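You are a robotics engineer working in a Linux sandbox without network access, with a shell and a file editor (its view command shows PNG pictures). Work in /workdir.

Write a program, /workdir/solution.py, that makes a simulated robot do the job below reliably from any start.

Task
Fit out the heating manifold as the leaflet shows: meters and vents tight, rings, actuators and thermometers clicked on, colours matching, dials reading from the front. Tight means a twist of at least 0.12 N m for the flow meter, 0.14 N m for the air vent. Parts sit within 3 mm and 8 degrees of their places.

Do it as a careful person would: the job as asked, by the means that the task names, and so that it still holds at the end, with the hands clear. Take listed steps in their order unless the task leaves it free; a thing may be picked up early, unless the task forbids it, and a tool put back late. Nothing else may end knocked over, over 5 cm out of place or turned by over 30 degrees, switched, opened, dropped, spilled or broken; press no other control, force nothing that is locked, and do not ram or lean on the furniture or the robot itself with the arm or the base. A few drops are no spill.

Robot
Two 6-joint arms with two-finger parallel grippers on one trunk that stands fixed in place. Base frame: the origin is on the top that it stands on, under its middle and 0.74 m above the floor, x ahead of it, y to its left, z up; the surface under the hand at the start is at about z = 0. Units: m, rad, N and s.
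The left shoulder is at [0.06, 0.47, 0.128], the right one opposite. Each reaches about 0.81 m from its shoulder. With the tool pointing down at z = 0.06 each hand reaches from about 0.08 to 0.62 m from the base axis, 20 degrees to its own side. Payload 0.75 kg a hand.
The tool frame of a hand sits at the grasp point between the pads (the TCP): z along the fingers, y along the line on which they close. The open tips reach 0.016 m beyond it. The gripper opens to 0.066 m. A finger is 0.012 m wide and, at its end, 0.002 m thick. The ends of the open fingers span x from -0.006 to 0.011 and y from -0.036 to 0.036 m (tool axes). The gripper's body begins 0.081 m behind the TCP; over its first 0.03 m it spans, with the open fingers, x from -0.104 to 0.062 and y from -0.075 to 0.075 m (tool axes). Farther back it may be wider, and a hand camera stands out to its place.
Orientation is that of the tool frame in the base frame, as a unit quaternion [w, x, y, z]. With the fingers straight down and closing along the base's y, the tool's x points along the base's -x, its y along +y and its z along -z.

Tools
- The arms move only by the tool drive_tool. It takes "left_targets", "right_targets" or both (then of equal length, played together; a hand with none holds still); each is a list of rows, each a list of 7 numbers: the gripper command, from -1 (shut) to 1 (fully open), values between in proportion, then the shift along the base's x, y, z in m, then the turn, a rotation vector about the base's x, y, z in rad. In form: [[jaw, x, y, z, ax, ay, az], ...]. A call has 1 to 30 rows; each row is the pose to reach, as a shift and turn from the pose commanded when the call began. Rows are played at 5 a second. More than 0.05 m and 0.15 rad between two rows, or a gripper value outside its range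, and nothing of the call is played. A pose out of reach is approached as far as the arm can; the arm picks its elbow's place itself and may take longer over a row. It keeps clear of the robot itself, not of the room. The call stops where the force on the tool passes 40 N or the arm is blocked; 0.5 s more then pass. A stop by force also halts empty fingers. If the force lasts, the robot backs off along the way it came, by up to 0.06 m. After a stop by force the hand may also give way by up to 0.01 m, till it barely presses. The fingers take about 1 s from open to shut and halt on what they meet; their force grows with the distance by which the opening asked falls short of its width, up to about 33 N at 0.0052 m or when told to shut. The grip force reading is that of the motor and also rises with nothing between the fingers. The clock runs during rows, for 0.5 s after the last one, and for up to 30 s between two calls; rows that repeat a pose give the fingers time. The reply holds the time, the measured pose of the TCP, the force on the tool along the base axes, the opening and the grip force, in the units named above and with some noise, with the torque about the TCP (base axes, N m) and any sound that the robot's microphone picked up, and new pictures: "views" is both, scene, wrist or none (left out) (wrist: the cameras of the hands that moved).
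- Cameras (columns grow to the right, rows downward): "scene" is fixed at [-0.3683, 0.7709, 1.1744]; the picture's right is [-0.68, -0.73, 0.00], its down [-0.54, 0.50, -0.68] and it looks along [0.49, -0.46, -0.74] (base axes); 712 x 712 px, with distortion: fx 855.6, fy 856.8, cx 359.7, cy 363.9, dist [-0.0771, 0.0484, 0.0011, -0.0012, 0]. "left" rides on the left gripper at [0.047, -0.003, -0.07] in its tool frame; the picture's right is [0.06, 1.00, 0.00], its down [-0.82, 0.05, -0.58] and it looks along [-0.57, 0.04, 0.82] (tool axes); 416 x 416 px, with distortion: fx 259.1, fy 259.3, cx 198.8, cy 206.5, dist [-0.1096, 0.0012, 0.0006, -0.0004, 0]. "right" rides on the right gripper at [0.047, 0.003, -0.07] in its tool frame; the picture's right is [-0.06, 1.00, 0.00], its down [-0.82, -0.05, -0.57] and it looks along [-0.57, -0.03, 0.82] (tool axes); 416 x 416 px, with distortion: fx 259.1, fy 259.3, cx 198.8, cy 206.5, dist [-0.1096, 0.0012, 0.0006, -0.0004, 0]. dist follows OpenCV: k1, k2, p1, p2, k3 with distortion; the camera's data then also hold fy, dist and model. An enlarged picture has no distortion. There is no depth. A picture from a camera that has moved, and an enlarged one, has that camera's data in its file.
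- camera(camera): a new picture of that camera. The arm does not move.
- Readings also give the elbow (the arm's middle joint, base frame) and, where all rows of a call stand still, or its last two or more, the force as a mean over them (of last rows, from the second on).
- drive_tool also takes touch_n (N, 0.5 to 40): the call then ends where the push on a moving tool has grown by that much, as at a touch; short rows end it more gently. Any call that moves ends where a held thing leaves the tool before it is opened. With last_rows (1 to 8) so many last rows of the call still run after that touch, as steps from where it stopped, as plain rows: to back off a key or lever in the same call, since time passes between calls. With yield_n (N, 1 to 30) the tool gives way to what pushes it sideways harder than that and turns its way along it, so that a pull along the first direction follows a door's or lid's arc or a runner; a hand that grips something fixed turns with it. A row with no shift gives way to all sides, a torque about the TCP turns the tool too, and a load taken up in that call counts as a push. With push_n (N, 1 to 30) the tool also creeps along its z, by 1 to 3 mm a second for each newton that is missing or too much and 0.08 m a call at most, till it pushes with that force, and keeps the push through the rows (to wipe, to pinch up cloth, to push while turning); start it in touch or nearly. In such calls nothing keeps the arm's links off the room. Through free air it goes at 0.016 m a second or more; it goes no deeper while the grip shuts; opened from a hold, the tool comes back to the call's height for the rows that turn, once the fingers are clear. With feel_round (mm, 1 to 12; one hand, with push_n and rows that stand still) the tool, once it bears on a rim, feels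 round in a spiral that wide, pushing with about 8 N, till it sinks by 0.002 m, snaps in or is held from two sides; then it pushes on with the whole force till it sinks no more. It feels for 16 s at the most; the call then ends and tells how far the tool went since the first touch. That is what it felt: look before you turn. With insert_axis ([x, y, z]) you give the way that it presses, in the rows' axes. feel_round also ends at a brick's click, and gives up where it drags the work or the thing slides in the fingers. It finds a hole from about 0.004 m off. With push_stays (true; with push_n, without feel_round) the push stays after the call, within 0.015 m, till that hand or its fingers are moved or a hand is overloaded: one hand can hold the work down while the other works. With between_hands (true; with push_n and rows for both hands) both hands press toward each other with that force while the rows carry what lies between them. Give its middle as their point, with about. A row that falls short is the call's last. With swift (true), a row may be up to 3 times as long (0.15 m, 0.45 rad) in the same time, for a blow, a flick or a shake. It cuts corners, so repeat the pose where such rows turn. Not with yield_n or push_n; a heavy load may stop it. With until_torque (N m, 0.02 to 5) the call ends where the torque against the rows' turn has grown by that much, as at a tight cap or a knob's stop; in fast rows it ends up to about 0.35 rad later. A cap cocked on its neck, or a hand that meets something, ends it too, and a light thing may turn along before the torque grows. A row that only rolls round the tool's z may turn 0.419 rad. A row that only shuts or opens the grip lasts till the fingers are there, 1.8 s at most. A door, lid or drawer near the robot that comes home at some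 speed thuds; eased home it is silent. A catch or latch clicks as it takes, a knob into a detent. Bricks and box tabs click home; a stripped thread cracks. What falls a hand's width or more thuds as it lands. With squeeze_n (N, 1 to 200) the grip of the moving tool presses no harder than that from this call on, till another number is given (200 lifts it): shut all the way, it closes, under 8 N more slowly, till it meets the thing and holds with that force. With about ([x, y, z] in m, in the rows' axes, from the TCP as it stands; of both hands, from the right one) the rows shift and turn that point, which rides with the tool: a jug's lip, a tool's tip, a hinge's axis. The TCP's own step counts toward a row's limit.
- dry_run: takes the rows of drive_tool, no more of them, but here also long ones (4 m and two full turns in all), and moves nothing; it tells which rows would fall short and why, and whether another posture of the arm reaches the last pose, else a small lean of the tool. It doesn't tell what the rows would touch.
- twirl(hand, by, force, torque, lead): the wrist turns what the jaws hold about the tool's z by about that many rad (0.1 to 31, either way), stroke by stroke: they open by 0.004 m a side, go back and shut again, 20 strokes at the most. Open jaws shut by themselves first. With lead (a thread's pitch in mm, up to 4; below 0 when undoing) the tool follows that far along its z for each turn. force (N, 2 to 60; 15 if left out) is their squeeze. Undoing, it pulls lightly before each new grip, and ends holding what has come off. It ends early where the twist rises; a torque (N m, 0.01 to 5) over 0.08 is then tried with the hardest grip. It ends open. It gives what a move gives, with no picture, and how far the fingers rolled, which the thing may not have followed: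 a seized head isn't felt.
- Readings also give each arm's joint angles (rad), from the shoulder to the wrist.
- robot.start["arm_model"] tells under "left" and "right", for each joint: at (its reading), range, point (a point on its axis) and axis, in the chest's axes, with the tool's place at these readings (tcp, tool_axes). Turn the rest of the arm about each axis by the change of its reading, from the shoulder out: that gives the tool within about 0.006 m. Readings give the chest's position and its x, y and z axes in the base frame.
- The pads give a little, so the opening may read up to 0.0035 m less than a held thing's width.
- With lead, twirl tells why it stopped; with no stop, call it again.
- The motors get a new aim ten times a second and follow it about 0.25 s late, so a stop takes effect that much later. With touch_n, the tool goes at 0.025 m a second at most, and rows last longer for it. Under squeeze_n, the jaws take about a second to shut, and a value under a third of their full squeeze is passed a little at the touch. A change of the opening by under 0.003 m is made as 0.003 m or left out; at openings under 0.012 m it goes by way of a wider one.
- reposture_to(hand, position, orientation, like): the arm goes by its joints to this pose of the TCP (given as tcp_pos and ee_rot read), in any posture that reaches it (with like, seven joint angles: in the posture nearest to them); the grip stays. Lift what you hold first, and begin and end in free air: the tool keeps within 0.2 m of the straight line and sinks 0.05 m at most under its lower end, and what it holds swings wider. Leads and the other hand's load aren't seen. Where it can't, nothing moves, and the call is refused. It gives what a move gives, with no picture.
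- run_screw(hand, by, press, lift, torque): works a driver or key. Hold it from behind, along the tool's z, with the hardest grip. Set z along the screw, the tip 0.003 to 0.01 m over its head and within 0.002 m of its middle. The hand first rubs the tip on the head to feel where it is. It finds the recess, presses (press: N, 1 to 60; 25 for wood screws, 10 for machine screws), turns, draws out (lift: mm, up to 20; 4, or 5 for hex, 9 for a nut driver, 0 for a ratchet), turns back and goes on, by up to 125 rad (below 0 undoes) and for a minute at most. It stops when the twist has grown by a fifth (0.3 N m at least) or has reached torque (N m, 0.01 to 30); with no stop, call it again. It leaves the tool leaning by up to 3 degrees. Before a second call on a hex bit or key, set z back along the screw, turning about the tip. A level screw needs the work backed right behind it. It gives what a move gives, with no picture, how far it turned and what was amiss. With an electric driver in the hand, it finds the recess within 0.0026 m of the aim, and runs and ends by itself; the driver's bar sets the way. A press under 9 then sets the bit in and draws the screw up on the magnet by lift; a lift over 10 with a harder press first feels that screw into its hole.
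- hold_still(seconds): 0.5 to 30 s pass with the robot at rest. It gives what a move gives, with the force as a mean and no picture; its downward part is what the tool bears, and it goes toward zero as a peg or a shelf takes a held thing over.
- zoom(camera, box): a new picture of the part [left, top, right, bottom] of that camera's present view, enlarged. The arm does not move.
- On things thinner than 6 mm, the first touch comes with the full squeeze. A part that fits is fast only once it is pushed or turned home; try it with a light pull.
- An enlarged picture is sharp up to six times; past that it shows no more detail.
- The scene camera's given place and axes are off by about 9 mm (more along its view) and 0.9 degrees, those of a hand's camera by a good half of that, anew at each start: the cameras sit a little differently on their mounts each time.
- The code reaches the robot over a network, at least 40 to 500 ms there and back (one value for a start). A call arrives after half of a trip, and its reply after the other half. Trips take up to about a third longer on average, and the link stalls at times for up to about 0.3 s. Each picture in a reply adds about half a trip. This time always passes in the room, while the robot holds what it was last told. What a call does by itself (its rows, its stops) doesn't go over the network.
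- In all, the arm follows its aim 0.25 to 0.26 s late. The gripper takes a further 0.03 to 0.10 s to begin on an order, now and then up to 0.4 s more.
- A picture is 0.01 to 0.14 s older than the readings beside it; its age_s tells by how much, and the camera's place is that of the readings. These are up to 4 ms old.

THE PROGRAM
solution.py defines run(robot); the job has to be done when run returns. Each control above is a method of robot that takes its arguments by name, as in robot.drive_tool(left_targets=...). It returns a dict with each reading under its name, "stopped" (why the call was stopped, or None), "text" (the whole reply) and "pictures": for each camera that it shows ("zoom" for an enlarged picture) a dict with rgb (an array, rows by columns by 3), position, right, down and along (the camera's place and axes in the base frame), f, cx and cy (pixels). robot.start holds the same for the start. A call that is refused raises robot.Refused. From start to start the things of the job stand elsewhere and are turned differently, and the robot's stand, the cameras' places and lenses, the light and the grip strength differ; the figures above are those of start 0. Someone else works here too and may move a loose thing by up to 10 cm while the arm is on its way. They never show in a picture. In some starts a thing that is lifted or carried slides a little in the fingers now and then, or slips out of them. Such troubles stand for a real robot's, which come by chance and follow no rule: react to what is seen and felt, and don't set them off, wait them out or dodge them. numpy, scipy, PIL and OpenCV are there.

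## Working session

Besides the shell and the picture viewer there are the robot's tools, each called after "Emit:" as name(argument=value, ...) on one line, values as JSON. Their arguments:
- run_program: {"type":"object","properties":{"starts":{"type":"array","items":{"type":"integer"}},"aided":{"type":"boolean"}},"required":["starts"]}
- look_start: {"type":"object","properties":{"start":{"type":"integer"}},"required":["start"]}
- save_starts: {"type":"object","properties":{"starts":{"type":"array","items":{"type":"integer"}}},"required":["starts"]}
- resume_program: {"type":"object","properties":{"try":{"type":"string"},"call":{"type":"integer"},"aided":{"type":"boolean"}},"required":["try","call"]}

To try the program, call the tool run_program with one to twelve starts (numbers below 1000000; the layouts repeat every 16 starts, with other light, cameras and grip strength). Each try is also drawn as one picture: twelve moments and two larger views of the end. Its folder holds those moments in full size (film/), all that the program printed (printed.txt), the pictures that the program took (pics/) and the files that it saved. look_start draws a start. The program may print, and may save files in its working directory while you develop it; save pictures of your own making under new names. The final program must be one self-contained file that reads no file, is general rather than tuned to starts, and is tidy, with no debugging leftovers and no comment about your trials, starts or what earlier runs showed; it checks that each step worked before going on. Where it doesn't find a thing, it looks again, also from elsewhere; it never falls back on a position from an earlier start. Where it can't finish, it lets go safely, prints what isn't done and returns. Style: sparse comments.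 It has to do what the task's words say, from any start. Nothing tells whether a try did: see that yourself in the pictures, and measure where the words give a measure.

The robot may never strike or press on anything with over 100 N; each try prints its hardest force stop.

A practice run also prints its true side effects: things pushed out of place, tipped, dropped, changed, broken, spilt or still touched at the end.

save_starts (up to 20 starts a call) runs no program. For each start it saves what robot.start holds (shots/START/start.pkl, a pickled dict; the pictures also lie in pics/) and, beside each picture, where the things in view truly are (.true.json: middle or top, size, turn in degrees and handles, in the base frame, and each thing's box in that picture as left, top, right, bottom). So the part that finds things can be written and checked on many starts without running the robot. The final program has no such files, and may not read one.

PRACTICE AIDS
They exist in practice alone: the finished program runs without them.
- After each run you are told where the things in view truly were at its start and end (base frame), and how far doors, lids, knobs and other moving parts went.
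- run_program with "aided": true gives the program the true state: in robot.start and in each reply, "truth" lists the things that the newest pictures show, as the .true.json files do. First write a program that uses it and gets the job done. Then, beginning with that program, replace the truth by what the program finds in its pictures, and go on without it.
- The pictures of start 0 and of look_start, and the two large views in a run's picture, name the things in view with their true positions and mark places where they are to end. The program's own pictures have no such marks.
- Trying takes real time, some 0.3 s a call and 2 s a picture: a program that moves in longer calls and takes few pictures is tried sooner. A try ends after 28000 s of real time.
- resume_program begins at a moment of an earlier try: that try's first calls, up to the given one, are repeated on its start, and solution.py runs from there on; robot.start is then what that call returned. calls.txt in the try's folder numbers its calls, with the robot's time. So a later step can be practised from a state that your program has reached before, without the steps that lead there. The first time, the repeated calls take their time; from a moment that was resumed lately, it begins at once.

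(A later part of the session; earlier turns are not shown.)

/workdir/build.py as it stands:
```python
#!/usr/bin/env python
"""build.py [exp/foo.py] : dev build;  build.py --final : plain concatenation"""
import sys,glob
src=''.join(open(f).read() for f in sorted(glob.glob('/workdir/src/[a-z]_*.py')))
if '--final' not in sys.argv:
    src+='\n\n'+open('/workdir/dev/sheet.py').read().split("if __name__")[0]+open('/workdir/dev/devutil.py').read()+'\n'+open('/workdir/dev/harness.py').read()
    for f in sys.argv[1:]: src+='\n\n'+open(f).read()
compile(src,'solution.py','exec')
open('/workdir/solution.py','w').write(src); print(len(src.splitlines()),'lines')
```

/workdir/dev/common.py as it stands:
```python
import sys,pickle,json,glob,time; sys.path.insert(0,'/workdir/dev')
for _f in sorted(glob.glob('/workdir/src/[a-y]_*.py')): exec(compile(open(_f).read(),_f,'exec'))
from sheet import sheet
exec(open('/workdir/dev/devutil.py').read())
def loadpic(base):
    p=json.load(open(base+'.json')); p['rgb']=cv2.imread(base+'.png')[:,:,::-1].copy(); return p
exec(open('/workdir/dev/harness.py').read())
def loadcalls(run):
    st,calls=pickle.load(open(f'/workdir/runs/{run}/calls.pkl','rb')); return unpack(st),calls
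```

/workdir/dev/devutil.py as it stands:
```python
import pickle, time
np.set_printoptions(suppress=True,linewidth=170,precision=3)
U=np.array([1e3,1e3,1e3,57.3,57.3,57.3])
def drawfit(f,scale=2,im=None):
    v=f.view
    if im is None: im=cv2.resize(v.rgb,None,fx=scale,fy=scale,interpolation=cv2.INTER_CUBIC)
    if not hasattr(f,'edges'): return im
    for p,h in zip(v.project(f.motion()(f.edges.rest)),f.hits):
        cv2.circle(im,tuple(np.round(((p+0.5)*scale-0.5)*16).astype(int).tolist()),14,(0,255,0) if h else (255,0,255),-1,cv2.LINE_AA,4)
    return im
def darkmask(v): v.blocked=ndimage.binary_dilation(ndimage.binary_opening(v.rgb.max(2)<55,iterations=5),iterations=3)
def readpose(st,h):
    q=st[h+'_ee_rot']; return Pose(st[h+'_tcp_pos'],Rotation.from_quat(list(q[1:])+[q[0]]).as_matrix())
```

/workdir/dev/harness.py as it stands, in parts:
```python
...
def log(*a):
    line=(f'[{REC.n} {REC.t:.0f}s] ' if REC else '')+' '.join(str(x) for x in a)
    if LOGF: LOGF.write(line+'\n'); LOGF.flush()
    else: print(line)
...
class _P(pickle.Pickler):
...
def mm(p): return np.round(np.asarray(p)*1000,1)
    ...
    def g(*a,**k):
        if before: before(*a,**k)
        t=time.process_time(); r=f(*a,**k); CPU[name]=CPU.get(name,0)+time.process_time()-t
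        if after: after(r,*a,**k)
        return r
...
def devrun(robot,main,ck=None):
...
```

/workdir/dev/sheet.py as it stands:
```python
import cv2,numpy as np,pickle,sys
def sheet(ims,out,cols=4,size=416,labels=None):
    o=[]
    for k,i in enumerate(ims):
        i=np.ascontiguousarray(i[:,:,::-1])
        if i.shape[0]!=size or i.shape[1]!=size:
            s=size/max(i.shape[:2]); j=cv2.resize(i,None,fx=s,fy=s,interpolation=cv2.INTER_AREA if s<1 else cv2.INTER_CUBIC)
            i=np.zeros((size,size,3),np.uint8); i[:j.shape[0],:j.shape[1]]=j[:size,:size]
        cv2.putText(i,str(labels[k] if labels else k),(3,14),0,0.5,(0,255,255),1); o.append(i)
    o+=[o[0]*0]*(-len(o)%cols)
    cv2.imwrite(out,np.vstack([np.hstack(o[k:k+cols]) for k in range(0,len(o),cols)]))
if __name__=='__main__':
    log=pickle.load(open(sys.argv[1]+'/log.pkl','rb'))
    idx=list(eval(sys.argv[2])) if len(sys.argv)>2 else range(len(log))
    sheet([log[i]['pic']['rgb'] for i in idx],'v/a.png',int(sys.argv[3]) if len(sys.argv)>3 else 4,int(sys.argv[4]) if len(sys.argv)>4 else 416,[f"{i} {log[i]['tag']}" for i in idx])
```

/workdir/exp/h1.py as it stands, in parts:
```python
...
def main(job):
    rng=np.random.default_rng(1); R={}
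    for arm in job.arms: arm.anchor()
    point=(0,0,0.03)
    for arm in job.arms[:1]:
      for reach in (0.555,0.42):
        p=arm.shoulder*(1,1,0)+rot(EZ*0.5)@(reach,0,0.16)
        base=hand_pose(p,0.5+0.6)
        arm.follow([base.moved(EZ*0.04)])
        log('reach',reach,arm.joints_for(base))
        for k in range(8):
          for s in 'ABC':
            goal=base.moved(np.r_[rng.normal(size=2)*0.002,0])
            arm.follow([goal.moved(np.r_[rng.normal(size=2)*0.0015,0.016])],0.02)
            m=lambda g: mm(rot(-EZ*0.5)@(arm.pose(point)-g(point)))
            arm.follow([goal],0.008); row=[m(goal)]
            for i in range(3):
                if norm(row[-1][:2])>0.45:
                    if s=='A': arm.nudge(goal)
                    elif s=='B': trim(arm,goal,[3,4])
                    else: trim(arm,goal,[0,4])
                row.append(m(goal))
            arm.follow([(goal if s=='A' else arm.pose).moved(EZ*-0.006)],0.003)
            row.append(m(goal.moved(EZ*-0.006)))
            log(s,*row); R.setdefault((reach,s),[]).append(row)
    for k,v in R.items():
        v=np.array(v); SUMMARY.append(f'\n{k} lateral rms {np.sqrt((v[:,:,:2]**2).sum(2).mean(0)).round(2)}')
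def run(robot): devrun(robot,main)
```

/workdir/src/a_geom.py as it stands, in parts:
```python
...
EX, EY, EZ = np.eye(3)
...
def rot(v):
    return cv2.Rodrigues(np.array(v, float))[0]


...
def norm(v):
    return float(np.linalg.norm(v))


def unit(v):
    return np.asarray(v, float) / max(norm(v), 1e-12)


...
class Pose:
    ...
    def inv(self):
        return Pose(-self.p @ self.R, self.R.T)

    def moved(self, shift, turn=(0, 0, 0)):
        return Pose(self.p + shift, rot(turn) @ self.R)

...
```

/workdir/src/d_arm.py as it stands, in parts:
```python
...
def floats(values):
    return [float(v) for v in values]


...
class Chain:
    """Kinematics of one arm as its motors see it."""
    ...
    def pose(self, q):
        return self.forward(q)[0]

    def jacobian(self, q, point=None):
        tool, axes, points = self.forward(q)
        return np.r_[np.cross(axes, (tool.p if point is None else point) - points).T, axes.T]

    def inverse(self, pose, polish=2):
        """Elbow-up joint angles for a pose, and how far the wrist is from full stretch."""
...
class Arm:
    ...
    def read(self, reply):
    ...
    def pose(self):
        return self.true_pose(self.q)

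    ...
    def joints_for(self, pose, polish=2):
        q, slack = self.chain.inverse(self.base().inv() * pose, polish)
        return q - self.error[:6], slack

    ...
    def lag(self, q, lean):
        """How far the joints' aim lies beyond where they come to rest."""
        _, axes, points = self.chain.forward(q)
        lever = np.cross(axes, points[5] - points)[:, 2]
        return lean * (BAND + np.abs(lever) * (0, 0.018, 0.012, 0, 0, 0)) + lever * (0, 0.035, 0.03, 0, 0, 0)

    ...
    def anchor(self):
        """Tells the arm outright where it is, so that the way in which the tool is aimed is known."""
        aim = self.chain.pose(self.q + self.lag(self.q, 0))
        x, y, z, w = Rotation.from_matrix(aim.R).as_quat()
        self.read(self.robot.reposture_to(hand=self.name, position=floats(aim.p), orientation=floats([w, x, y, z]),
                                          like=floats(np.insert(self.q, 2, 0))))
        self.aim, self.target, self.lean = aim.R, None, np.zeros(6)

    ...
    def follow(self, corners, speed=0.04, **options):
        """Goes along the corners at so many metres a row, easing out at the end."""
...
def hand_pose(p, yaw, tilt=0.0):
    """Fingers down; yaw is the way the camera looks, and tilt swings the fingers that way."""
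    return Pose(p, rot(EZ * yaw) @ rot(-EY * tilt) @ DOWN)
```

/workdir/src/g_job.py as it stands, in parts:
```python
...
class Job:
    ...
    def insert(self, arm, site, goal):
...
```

View /workdir/v/a.png

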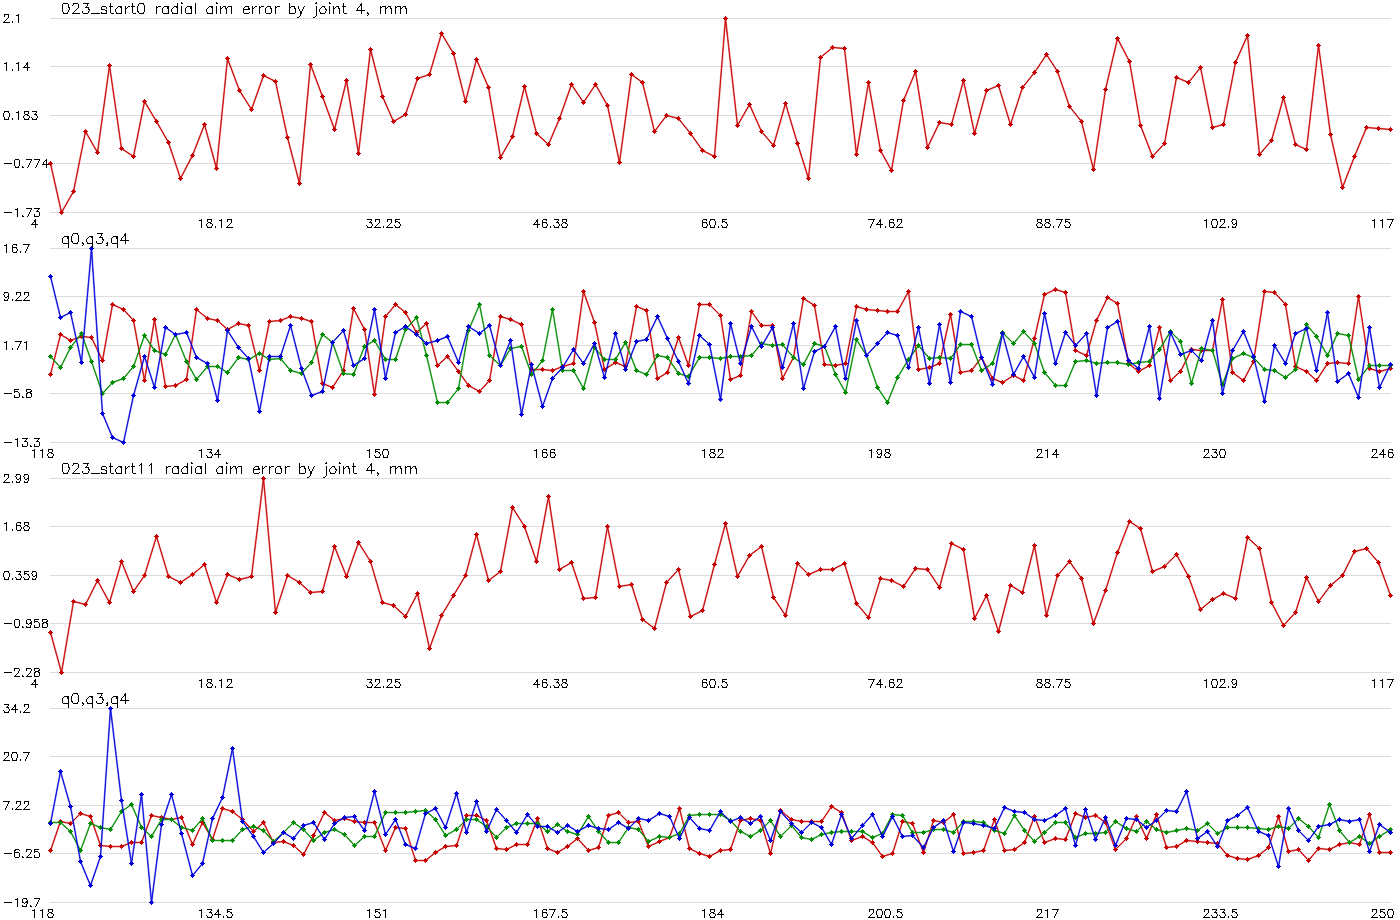

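```bash
cd /workdir; export OMP_NUM_THREADS=1 OPENBLAS_NUM_THREADS=1; ls runs | tail -5; cat exp/g1.py; cat > dev/a5.py <<'EOF'
exec(open('/workdir/dev/common.py').read())
run=sys.argv[1]; name='left'
st,calls=loadcalls(run); ch=Chain(st['arm_model'][name],st['chest position']); cmd=None
for n,f,kw,r in calls:
    if isinstance(r,tuple) or name+'_tcp_pos' not in r: continue
    if f=='reposture_to' and kw['hand']==name:
        w,x,y,z=kw['orientation']; cmd=Pose(kw['position'],Rotation.from_quat([x,y,z,w]).as_matrix())
    if f=='drive_tool' and name+'_targets' in kw and cmd is not None:
        row=kw[name+'_targets'][-1]; cmd=cmd.moved(np.array(row[1:4]),row[4:])
    if cmd is None: continue
    a=ch.inverse(cmd)[0]; q=ch.inverse(readpose(r,name))[0]
    P=ch.pose(a); u=unit(P(ch.wrist_in_tool)-ch.shoulder); s=(np.linalg.inv(ch.jacobian(a))[:,:3]@u)[4]
    print(n,f[:5],'%.1f'%r['t'],'cmd',mm(cmd.p),'P',mm(readpose(r,name).p),'a-q',' '.join('%6.1f'%x for x in (a-q)*1000),'s %.1f'%s)
EOF
python dev/a5.py 022_start11 2>/dev/null | head -90 || true
```

```text
021_start0
021_start11
022_start0
023_start0
023_start11
def main(job):
    a=job.arms[0]; R=job.robot; a.anchor()
    P=hand_pose([.06+.52*np.cos(.5),.47+.52*np.sin(.5),.2],.5); a.follow([hand_pose([.3,.6,.3],.5),P]); a.anchor()
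    cmd=a.chain.pose(a.q+a.lag(a.q,0)); q0=a.q.copy(); p0=a.reading
    def show(tag):
        d=a.reading.minus(p0); log(tag,'dq',((a.q-q0)*1e3).round(1),'rtz',mm(rot(-EZ*.5)@d[:3]))
    def rep(p):
        x,y,z,w=Rotation.from_matrix(p.R).as_quat()
        a.read(R.reposture_to(hand='left',position=floats(p.p),orientation=floats([w,x,y,z]),like=floats(np.insert(a.q,2,0))))
    for k in range(10): a.send([np.zeros(6)]); show('A')
    for k in range(6): a.send([np.zeros(6)]*6); show('B')
    for k in range(4): a.read(R.hold_still(seconds=1)); show('H')
    for k in range(6): rep(cmd); show('C')
    for d,n in ((rot(EZ*.5)@EY,'T'),(rot(EZ*.5)@EX,'R'),(-EZ,'Z')):
        for k in range(8): cmd=cmd.moved(d*.0007); rep(cmd); show(n)
    for k in range(6): a.send([np.zeros(6)],swift=True); show('S')
def run(robot): devrun(robot,main)
```

```bash
cd /workdir; export OMP_NUM_THREADS=1 OPENBLAS_NUM_THREADS=1; python dev/a5.py 022_start0 | sed -n '1,6p;12,14p;22,62p'
```

```text
1 repos 1.0 cmd [333.4 380.4 336.1] P [334.7 380.  330.8] a-q   -0.3   -9.2   -9.4    0.7    1.9   -0.1 s 2.9
2 drive 5.1 cmd [516.3 721.7 208. ] P [515.2 718.6 197.3] a-q   -4.1   -3.1  -31.1   -0.6    6.8   -5.8 s 6.9
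3 repos 6.2 cmd [515.  718.5 209.3] P [515.3 718.7 197.7] a-q    0.1  -19.6   -4.8    0.0   -2.5    0.1 s 6.6
4 drive 7.3 cmd [515.  718.5 209.3] P [515.3 718.7 197.7] a-q    0.1  -19.6   -4.8    0.0   -2.5    0.1 s 6.6
5 drive 8.3 cmd [515.  718.5 209.3] P [515.3 718.7 197.6] a-q    0.1  -19.5   -5.4    0.0   -2.0    0.1 s 6.6
6 drive 9.4 cmd [515.  718.5 209.3] P [515.3 718.6 197.6] a-q   -0.1  -19.2   -6.0   -0.0   -1.8   -0.1 s 6.6
12 drive 15.8 cmd [515.  718.5 209.3] P [515.3 718.6 197.3] a-q   -0.1  -18.7   -7.8   -0.0   -0.4   -0.1 s 6.6
13 drive 16.9 cmd [515.  718.5 209.3] P [515.2 718.6 197.3] a-q   -0.0  -18.2   -8.8    0.0    0.0   -0.0 s 6.6
14 drive 18.9 cmd [515.  718.5 209.3] P [515.2 718.6 197.3] a-q   -0.0  -18.2   -8.8    0.0    0.0   -0.0 s 6.6
22 hold_ 34.8 cmd [515.  718.5 209.3] P [515.2 718.6 197. ] a-q    0.7  -18.4   -9.4   -2.0    0.4    0.3 s 6.6
23 hold_ 36.7 cmd [515.  718.5 209.3] P [515.2 718.6 197. ] a-q    0.7  -18.4   -9.4   -2.0    0.4    0.3 s 6.6
24 repos 37.7 cmd [515.1 718.6 209.7] P [515.2 718.6 197. ] a-q    0.7  -16.9  -13.4   -2.0    2.9    0.2 s 6.7
25 repos 38.8 cmd [515.1 718.6 209.7] P [515.2 718.6 197. ] a-q    0.7  -16.9  -13.4   -2.0    2.9    0.2 s 6.7
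26 repos 39.9 cmd [515.1 718.6 209.7] P [515.2 718.6 197. ] a-q    0.7  -16.9  -13.4   -2.0    2.9    0.2 s 6.7
27 repos 40.9 cmd [515.1 718.6 209.7] P [515.2 718.6 197. ] a-q    0.7  -16.9  -13.4   -2.0    2.9    0.2 s 6.7
28 repos 42.0 cmd [515.1 718.6 209.7] P [515.2 718.6 197. ] a-q    0.7  -16.9  -13.4   -2.0    2.9    0.2 s 6.7
29 repos 43.0 cmd [515.1 718.6 209.7] P [515.2 718.6 197. ] a-q    0.7  -16.9  -13.4   -2.0    2.9    0.2 s 6.7
30 repos 44.1 cmd [514.8 719.2 209.7] P [515.2 718.6 197. ] a-q   -0.7  -16.9  -13.4   -2.0    2.9   -1.1 s 6.7
31 repos 45.1 cmd [514.4 719.8 209.7] P [514.7 718.4 197.2] a-q   -2.3  -18.8   -9.5   -0.9   -3.1   -2.5 s 6.7
32 repos 46.2 cmd [514.1 720.4 209.7] P [514.8 718.5 197.4] a-q   -3.6  -19.9   -6.7   -0.9   -4.7   -3.8 s 6.7
33 repos 47.3 cmd [513.8 721.  209.7] P [514.8 718.6 197.4] a-q   -4.6  -17.7  -10.7   -1.4   -1.0   -4.9 s 6.7
34 repos 48.4 cmd [513.4 721.7 209.7] P [514.5 719.3 197.5] a-q   -4.5  -18.3   -9.3   -1.3   -1.8   -4.8 s 6.7
35 repos 49.5 cmd [513.1 722.3 209.7] P [514.5 719.4 197.5] a-q   -5.7  -18.6   -8.8   -1.3   -2.0   -6.0 s 6.7
36 repos 50.5 cmd [512.8 722.9 209.7] P [514.2 720.3 197.4] a-q   -5.3  -19.5   -7.5   -1.3   -2.4   -5.5 s 6.7
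37 repos 51.5 cmd [512.4 723.5 209.7] P [513.8 721.2 197.4] a-q   -4.7  -20.0   -6.6   -1.2   -2.8   -5.0 s 6.7
38 repos 52.6 cmd [513.  723.8 209.7] P [513.8 721.3 197.4] a-q   -4.5  -15.7  -14.2   -1.2    0.5   -4.8 s 6.8
39 repos 53.7 cmd [513.6 724.2 209.7] P [514.1 721.5 199.5] a-q   -4.1  -11.4  -14.6   -2.2    0.5   -4.6 s 6.9
40 repos 54.8 cmd [514.3 724.5 209.7] P [514.2 721.8 199.7] a-q   -3.7   -8.5  -19.1   -2.2    2.1   -4.2 s 7.0
41 repos 55.9 cmd [514.9 724.8 209.7] P [514.7 722.2 199.7] a-q   -3.4   -7.9  -20.1   -2.2    2.5   -4.0 s 7.1
42 repos 56.9 cmd [515.5 725.2 209.7] P [515.1 722.7 199.7] a-q   -3.0   -7.0  -21.7   -2.2    3.2   -3.5 s 7.3
43 repos 58.0 cmd [516.1 725.5 209.7] P [516.3 723.2 199.5] a-q   -3.2  -10.6  -15.9   -2.2    1.1   -3.8 s 7.4
44 repos 59.1 cmd [516.7 725.9 209.7] P [516.4 723.3 199.6] a-q   -3.1   -6.7  -22.7   -2.2    3.9   -3.7 s 7.6
45 repos 60.2 cmd [517.3 726.2 209.7] P [517.1 724.1 199.4] a-q   -2.4   -8.3  -20.5   -2.2    3.3   -3.0 s 7.7
46 repos 61.2 cmd [517.3 726.2 209. ] P [517.1 724.2 199.5] a-q   -2.3  -10.3  -14.1   -2.2   -1.1   -2.8 s 7.6
47 repos 62.3 cmd [517.3 726.2 208.3] P [517.2 724.3 199.5] a-q   -2.7   -9.2  -13.7   -0.8   -0.2   -2.9 s 7.6
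48 repos 63.4 cmd [517.3 726.2 207.6] P [518.3 724.6 199.7] a-q   -3.1  -16.2    2.0   -1.3   -7.0   -3.4 s 7.5
49 repos 64.4 cmd [517.3 726.2 206.9] P [518.3 724.7 199.5] a-q   -2.9  -17.5    6.2   -1.3   -9.8   -3.2 s 7.4
50 repos 65.5 cmd [517.3 726.2 206.2] P [518.7 725.1 197.9] a-q   -2.4  -17.1    2.3   -1.8   -4.4   -2.9 s 7.3
51 repos 66.5 cmd [517.3 726.2 205.5] P [519.  725.3 192.8] a-q   -2.4  -23.9   -0.5   -1.7   -3.0   -2.8 s 7.2
52 repos 67.6 cmd [517.3 726.2 204.8] P [518.9 725.3 192.6] a-q   -2.3  -24.2    1.7   -1.7   -5.0   -4.6 s 7.2
53 repos 68.7 cmd [517.3 726.2 204.1] P [518.7 725.4 191. ] a-q   -2.0  -22.0   -5.3   -1.7   -0.1   -4.3 s 7.1
54 drive 69.8 cmd [517.3 726.2 204.1] P [518.6 725.4 190.9] a-q   -1.9  -21.3   -7.0   -1.7    0.8   -4.2 s 7.1
55 drive 70.8 cmd [517.3 726.2 204.1] P [518.5 725.5 190.9] a-q   -1.6  -21.0   -7.5   -1.7    1.0   -3.9 s 7.1
56 drive 71.9 cmd [517.3 726.2 204.1] P [518.5 725.5 190.8] a-q   -1.8  -23.5   -3.3   -1.2   -2.6   -4.0 s 7.1
57 drive 73.0 cmd [517.3 726.2 204.1] P [518.4 725.5 190.7] a-q   -1.7  -22.7   -5.0   -1.2   -1.6   -3.9 s 7.1
58 drive 74.0 cmd [517.3 726.2 204.1] P [518.4 725.5 190.7] a-q   -1.7  -22.7   -5.0   -1.2   -1.6   -3.9 s 7.1
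59 drive 75.1 cmd [517.3 726.2 204.1] P [518.3 725.5 190.7] a-q   -1.6  -22.1   -6.1   -1.2   -1.1   -3.8 s 7.1
```

```bash
cd /workdir; cat > exp/h2.py <<'EOF'
def put(arm,aim):
    P=arm.chain.pose(aim); x,y,z,w=Rotation.from_matrix(P.R).as_quat()
    arm.read(arm.robot.reposture_to(hand=arm.name,position=floats(P.p),orientation=floats([w,x,y,z]),like=floats(np.insert(aim,2,0))))
    arm.aim,arm.target=P.R,aim
def step(arm,goal):
    q=arm.joints_for(goal)[0]
    arm.lean=np.clip(arm.lean+(q-arm.q)/0.001,-1,1)
    put(arm,q+arm.lag(q,arm.lean))
def rel(arm,goal):
    q=arm.joints_for(goal)[0]; d=q-arm.q
    before=arm.lag(arm.q,arm.lean); arm.lean=np.clip(arm.lean+d/0.001,-1,1)
    put(arm,arm.target+d+arm.lag(q,arm.lean)-before)
def trim(arm, goal, joints, point=(0,0,0.03), gain=1.0, flip=1.0):
    miss=(goal(point)-arm.pose(point))[:2]
    J=arm.chain.jacobian(arm.q,arm.chain.pose(arm.q)(point))[:2][:,joints]
    d=np.zeros(6); d[joints]=np.linalg.solve(J,miss)
    move=np.zeros(6,bool); move[joints]=np.abs(d[joints])*np.linalg.norm(J,axis=0)>0.00025
    before=arm.lag(arm.q,arm.lean); arm.lean=np.where(move,np.sign(d),arm.lean)
    put(arm,arm.target+gain*d*move+flip*(arm.lag(arm.q,arm.lean)-before))
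def main(job):
    rng=np.random.default_rng(1); R={}
    for arm in job.arms: arm.anchor()
    point=(0,0,0.03)
    for arm in job.arms[:1]:
      for reach in (0.548,0.42):
        p=arm.shoulder*(1,1,0)+rot(EZ*0.5)@(reach,0,0.16)
        base=hand_pose(p,0.5+0.6)
        arm.follow([base.moved(EZ*0.02)])
        log('reach',reach,arm.joints_for(base))
        for k in range(8):
          for s in 'ABC':
            goal=base.moved(np.r_[rng.normal(size=2)*0.002,0])
            arm.follow([goal.moved(np.r_[rng.normal(size=2)*0.0015,0.014])],0.02)
            m=lambda g: mm(rot(-EZ*0.5)@(arm.pose(point)-g(point)))
            step(arm,goal); row=[m(goal)]
            for i in range(3):
                if norm(row[-1][:2])>0.45:
                    if s=='A': rel(arm,goal)
                    elif s=='B': trim(arm,goal,[3,4])
                    else: trim(arm,goal,[3,4],flip=0.3)
                row.append(m(goal))
            rel(arm,(goal if s=='A' else arm.pose).moved(EZ*-0.006))
            row.append(m(goal.moved(EZ*-0.006)))
            log(s,*row); R.setdefault((reach,s),[]).append(row)
    for k,v in R.items():
        v=np.array(v); SUMMARY.append(f'\n{k} lateral rms {np.sqrt((v[:,:,:2]**2).sum(2).mean(0)).round(2)}')
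def run(robot): devrun(robot,main)
EOF
python build.py exp/h2.py
```

```text
2151 lines
```

Emit:
run_program(starts=[0])

```text
start 0: the program ran to its end; ended at 278 s after 231 calls; force stops 0; side effects: none; picture: runs/024_start0/film.png
truly, at the start (base frame, m): lock collar middle [0.21, 0.491, 0.006], turned 7.0 degrees; lock collar middle [0.506, 0.5, 0.006], turned 38.0 degrees; lock collar middle [0.073, 0.188, 0.006], turned 140.0 degrees; lock collar middle [0.163, 0.338, 0.006], turned -123.0 degrees; flow meter middle [0.337, 0.561, 0.05], turned -77.0 degrees; valve adapter ring middle [0.129, -0.108, 0.006], turned -89.0 degrees; yellow actuator middle [0.168, -0.322, 0.021], turned -29.0 degrees; flow meter middle [0.349, 0.509, 0.05], turned -77.0 degrees; valve adapter ring middle [0.177, -0.246, 0.006], turned -111.0 degrees; green actuator middle [0.405, -0.174, 0.026], turned -85.0 degrees; flow meter middle [0.36, 0.457, 0.05], turned -77.0 degrees; valve adapter ring middle [0.328, -0.179, 0.006], turned -124.0 degrees; orange actuator middle [0.446, -0.318, 0.026], turned -118.0 degrees; flow meter middle [0.372, 0.406, 0.05], turned -77.0 degrees; valve adapter ring middle [0.25, -0.255, 0.006], turned -63.0 degrees; purple actuator middle [0.47, -0.181, 0.026], turned -75.0 degrees
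truly, at the end (base frame, m): lock collar middle [0.21, 0.491, 0.006], turned 7.0 degrees; lock collar middle [0.506, 0.5, 0.006], turned 38.0 degrees; lock collar middle [0.073, 0.188, 0.006], turned 140.0 degrees; lock collar middle [0.163, 0.338, 0.006], turned -123.0 degrees; flow meter middle [0.337, 0.561, 0.05], turned -77.0 degrees; valve adapter ring middle [0.129, -0.108, 0.006], turned -89.0 degrees; yellow actuator middle [0.168, -0.322, 0.021], turned -29.0 degrees; flow meter middle [0.349, 0.509, 0.05], turned -77.0 degrees; valve adapter ring middle [0.177, -0.246, 0.006], turned -111.0 degrees; green actuator middle [0.405, -0.174, 0.026], turned -85.0 degrees; flow meter middle [0.36, 0.457, 0.05], turned -77.0 degrees; valve adapter ring middle [0.328, -0.179, 0.006], turned -124.0 degrees; orange actuator middle [0.446, -0.318, 0.026], turned -118.0 degrees; flow meter middle [0.372, 0.406, 0.05], turned -77.0 degrees; valve adapter ring middle [0.25, -0.255, 0.006], turned -63.0 degrees; purple actuator middle [0.47, -0.181, 0.026], turned -75.0 degrees
calls 231 pics 0 sim 277s real 185s cpu 2s 
(0.548, 'A') lateral rms [1.06 1.03 1.15 1.15 0.88] 
(0.548, 'B') lateral rms [1.19 1.41 1.24 1.19 1.17] 
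(0.548, 'C') lateral rms [1.14 1.09 1.39 0.86 1.33] 
(0.42, 'A') lateral rms [0.48 0.65 0.76 0.78 0.85] 
(0.42, 'B') lateral rms [0.66 0.56 0.57 0.52 0.74] 
(0.42, 'C') lateral rms [0.68 0.62 0.51 0.31 0.79]
```

```bash
cd /workdir; export OMP_NUM_THREADS=1 OPENBLAS_NUM_THREADS=1; grep reach runs/024_start0/log.txt; grep " B " runs/024_start0/log.txt | cut -c1-150 | head -8; python dev/a5.py 024_start0 | sed -n '10,60p'
```

```text
[3 6s] reach 0.548 (array([-0.5  ,  0.787,  0.576,  0.001,  1.779,  0.599]), 0.010927588937127752)
[134 162s] reach 0.42 (array([-0.5  ,  0.221,  1.51 ,  0.001,  1.411,  0.599]), 0.12623816514338776)
[14 19s] B [ 0.2  0.8 -3.9] [-0.1 -0.6 -3.8] [-0.7 -0.9 -3.6] [-0.8  0.  -3.5] [ 1.  -0.  -3.5]
[27 34s] B [ 0.3 -0.3 -3.2] [ 0.3 -0.3 -3.2] [ 0.3 -0.3 -3.2] [ 0.3 -0.3 -3.2] [-0.5 -0.4 -3.5]
[45 56s] B [ 1.1 -1.4 -1. ] [-0.8 -0.1 -3.8] [-1.9  1.2 -3.2] [1.1 1.1 2.1] [ 1.   1.  -3.7]
[63 77s] B [ 0.4 -1.4 -3.5] [-2.7  1.3 -3.5] [ 1.1  0.1 -3.3] [ 0.7 -0.5 -3.1] [ 1.1 -0.6 -4.2]
[79 96s] B [ 1.3 -0.2 -1.4] [-1.3 -0.  -3.4] [-0.8 -0.2 -3.5] [-1.7 -0.1 -3.7] [ 1.1  0.2 -3.1]
[94 114s] B [ 0.8 -0.2 -2.6] [-1.  -0.3 -3.4] [-1.7 -0.5 -2.4] [1.4 1.  0.7] [ 1.8  1.1 -3.9]
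[109 132s] B [-0.   0.3 -3.4] [-0.   0.3 -3.4] [-0.   0.3 -3.4] [-0.   0.3 -3.4] [-0.2  0.1 -3.5]
[127 152s] B [ 1.6  0.2 -1.2] [-1.6  0.5 -3.7] [-0.6 -0.5 -1.4] [-1.1 -0.4  1.5] [ 0.3 -0.4 -4.1]
10 repos 14.4 cmd [543.2 731.2 177.8] P [542.5 734.7 156.1] a-q    6.5  -33.3  -11.6   -0.7    6.6    8.5 s 9.7
11 repos 15.5 cmd [543.5 730.6 177.8] P [542.9 733.4 156.2] a-q    4.1  -31.0  -15.6    2.7    8.2    6.1 s 9.7
12 repos 16.6 cmd [543.  731.5 177.8] P [542.6 732.9 156.4] a-q    3.6  -34.1   -9.1   -3.0    0.9    5.6 s 9.7
13 repos 17.7 cmd [543.2 732.5 177.8] P [542.1 733.5 156.5] a-q    3.5  -29.6  -17.1   -2.7    3.2    3.6 s 9.7
14 repos 18.8 cmd [543.5 732.6 171.9] P [543.7 734.3 150.5] a-q    3.4  -44.8   11.3   -2.7  -10.1    3.5 s 8.7
15 drive 20.2 cmd [541.5 736.7 182.4] P [541.3 733.5 170.7] a-q   -5.8  -11.9  -17.7    2.7   -1.8   -7.2 s 15.3
16 repos 21.4 cmd [539.9 734.9 177.7] P [542.4 733.8 159.3] a-q   -3.7  -45.0   21.5   -0.7  -14.7   -3.3 s 9.2
17 repos 22.5 cmd [539.2 734.5 177.7] P [541.5 733.3 156.2] a-q   -3.6  -40.2    1.8   -1.0   -1.9   -3.3 s 9.2
18 repos 23.6 cmd [539.8 734.8 171.7] P [541.5 733.4 151.4] a-q   -3.5  -39.1    3.9   -1.0   -5.1   -5.9 s 8.3
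19 drive 25.1 cmd [538.4 736.3 182.4] P [539.1 733.3 171.5] a-q   -4.1  -16.0   -7.3   -3.9   -4.0   -6.6 s 11.7
20 repos 26.3 cmd [539.6 730.5 177.6] P [539.7 733.7 157. ] a-q    6.6  -49.5   22.1   -4.0  -16.7   -2.2 s 8.4
21 repos 27.4 cmd [539.1 729.3 180.5] P [539.2 731.6 159. ] a-q    3.6  -40.2    1.5    0.1   -3.6    1.0 s 7.9
22 repos 28.5 cmd [539.5 735.  172.5] P [539.4 732.  162.6] a-q   -5.9  -12.4  -10.4    3.3   -2.9   -1.1 s 8.6
23 repos 29.6 cmd [538.8 735.3 167.7] P [539.  732.3 156.8] a-q   -5.3   -7.0  -24.0    1.2    9.4    2.2 s 8.4
24 repos 30.7 cmd [538.2 734.1 176.2] P [539.7 733.5 154.4] a-q   -2.4  -43.4    6.6    0.0   -7.5    3.7 s 8.0
25 drive 32.2 cmd [542.  730.3 182.4] P [539.4 732.4 171.2] a-q    4.5   -3.0  -33.0    3.2   12.4    5.8 s 11.9
26 repos 33.3 cmd [541.5 729.7 177.7] P [541.3 732.3 156.8] a-q    4.5  -31.6  -12.2   -0.6    7.5    6.6 s 8.8
27 repos 34.4 cmd [541.7 729.8 171.7] P [540.8 731.9 150.5] a-q    4.4  -32.5  -11.6   -0.9    3.8    6.1 s 8.0
28 drive 35.9 cmd [544.  733.9 182.4] P [542.8 733.1 170.4] a-q    1.1  -24.3    4.8   -3.8  -15.8    2.8 s 13.5
29 repos 37.1 cmd [540.7 731.  177.7] P [542.2 732.6 158.7] a-q    2.5  -39.8    9.7   -3.5   -4.1   -4.4 s 8.8
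30 repos 38.2 cmd [539.4 730.8 177.6] P [539.8 731.7 156.2] a-q    2.7  -34.3   -9.1   -4.4    3.5   -1.2 s 8.8
31 repos 39.3 cmd [540.7 731.5 177.7] P [539.2 732.1 156.4] a-q    3.1  -32.0  -12.8   -2.4   -2.8   -0.3 s 8.8
32 repos 40.3 cmd [542.5 731.7 177.7] P [540.9 732.9 157.9] a-q    2.0  -30.4  -10.7    3.8   -3.1   -2.6 s 8.8
33 repos 41.5 cmd [542.8 731.8 171.8] P [542.4 733.7 150.2] a-q    2.7  -41.2    3.8    1.7   -6.5   -1.8 s 8.0
34 drive 42.9 cmd [536.3 726.3 195.1] P [534.9 728.8 169.2] a-q    4.2  -31.3  -30.4    3.2   10.7    5.4 s 8.8
35 repos 44.1 cmd [535.2 728.1 177.3] P [536.3 728.4 156.1] a-q   -0.8  -40.6    2.6    1.1   -4.0    2.5 s 7.1
36 repos 45.2 cmd [532.7 731.3 181.2] P [534.5 729.5 158.9] a-q   -3.9  -37.6   -6.4   -1.7    0.2    1.9 s 7.1
37 repos 46.3 cmd [537.8 728.6 173.5] P [534.8 729.9 161.4] a-q    6.9   -8.9  -24.3   -5.9    5.9    6.5 s 7.4
38 repos 47.3 cmd [538.4 727.8 172.1] P [535.6 728.4 161.6] a-q    4.0   -7.1  -22.3   -1.7    3.8    4.2 s 7.5
39 repos 48.5 cmd [534.3 731.  173.3] P [536.5 728.4 152.3] a-q   -7.3  -35.9   -5.2    3.2    1.0   -6.7 s 6.8
40 drive 49.9 cmd [545.4 732.2 182.4] P [543.6 732.7 169.8] a-q    1.2  -24.3    2.8    3.4  -14.0    7.2 s 14.1
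41 repos 51.1 cmd [539.6 734.8 177.7] P [543.  732.7 159. ] a-q   -7.4  -47.7   25.5    3.3  -16.3   -7.9 s 9.1
42 repos 52.2 cmd [537.6 735.6 177.7] P [540.8 733.  156.2] a-q   -4.2  -33.1  -11.4   -8.0    9.0   -6.2 s 9.1
43 repos 53.3 cmd [538.5 736.2 177.7] P [539.4 733.5 156.8] a-q   -4.3  -33.1   -9.5   -2.1   -2.7   -5.1 s 9.1
44 repos 54.4 cmd [540.7 735.6 177.8] P [541.6 734.7 162.1] a-q   -3.9  -33.4    9.2    5.0  -11.4   -4.9 s 9.1
45 repos 55.5 cmd [540.9 735.6 171.8] P [541.7 734.6 150.3] a-q   -4.1  -34.8   -7.9    4.7    1.1   -4.5 s 8.2
46 drive 57.0 cmd [541.  740.3 182.4] P [540.4 737.4 168.1] a-q   -4.5  -14.9  -21.1    1.2   -1.4   -6.5 s 14.2
47 repos 58.2 cmd [538.8 737.6 177.8] P [541.  738.  157.4] a-q   -1.6  -49.1   22.7    0.8  -13.9   -5.3 s 9.4
48 repos 59.3 cmd [538.1 736.8 177.7] P [539.  736.7 156.7] a-q   -2.6  -29.6  -16.5    4.7    9.0   -5.9 s 9.4
49 repos 60.4 cmd [539.3 737.2 177.8] P [539.2 736.5 158.5] a-q   -1.7  -26.3  -16.5    2.1    3.6   -3.1 s 9.4
50 repos 61.4 cmd [540.1 737.6 177.8] P [539.2 736.5 158.8] a-q   -1.8  -23.3  -20.9    2.2    2.2   -3.1 s 9.4
51 repos 62.5 cmd [540.4 737.8 171.8] P [541.1 737.6 153.4] a-q   -1.7  -39.1   10.4    2.2  -11.4   -3.0 s 8.5
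52 drive 64.0 cmd [542.1 728.6 182.4] P [539.7 730.3 171.4] a-q    4.7   -8.0  -22.8    0.3    5.3    4.9 s 11.3
53 repos 65.2 cmd [540.3 727.  177.5] P [540.3 729.3 157.5] a-q    3.3  -35.8   -1.8    1.0   -0.7    2.3 s 8.1
54 repos 66.3 cmd [538.7 729.2 180. ] P [540.4 729.1 158.3] a-q   -1.1  -35.3   -8.3   -1.3    5.9   -3.6 s 8.1
55 repos 67.4 cmd [538.5 732.2 182.8] P [539.  729.3 163.3] a-q   -4.4  -28.8  -12.8   -1.7   -2.6    3.4 s 8.5
56 repos 68.5 cmd [538.6 732.6 166.7] P [539.8 730.2 154.7] a-q   -6.1  -13.4  -15.8    3.1    8.4  -11.5 s 8.0
57 repos 69.5 cmd [538.1 731.1 177.8] P [539.7 730.3 155.9] a-q   -3.7  -45.3    9.6    2.9  -10.7   -5.9 s 7.7
58 drive 71.2 cmd [538.4 732.6 182.4] P [538.7 729.3 171.4] a-q   -5.9   -4.8  -28.8    1.1   10.1    7.7 s 10.4
59 repos 72.4 cmd [536.7 733.  177.5] P [539.6 730.6 156.5] a-q   -6.7  -43.3    8.7    0.6   -7.6    4.1 s 8.0
60 repos 73.4 cmd [535.2 734.2 177.5] P [535.9 731.4 156.5] a-q   -4.9  -33.9   -8.8   -0.6   -4.2    2.9 s 8.0
```

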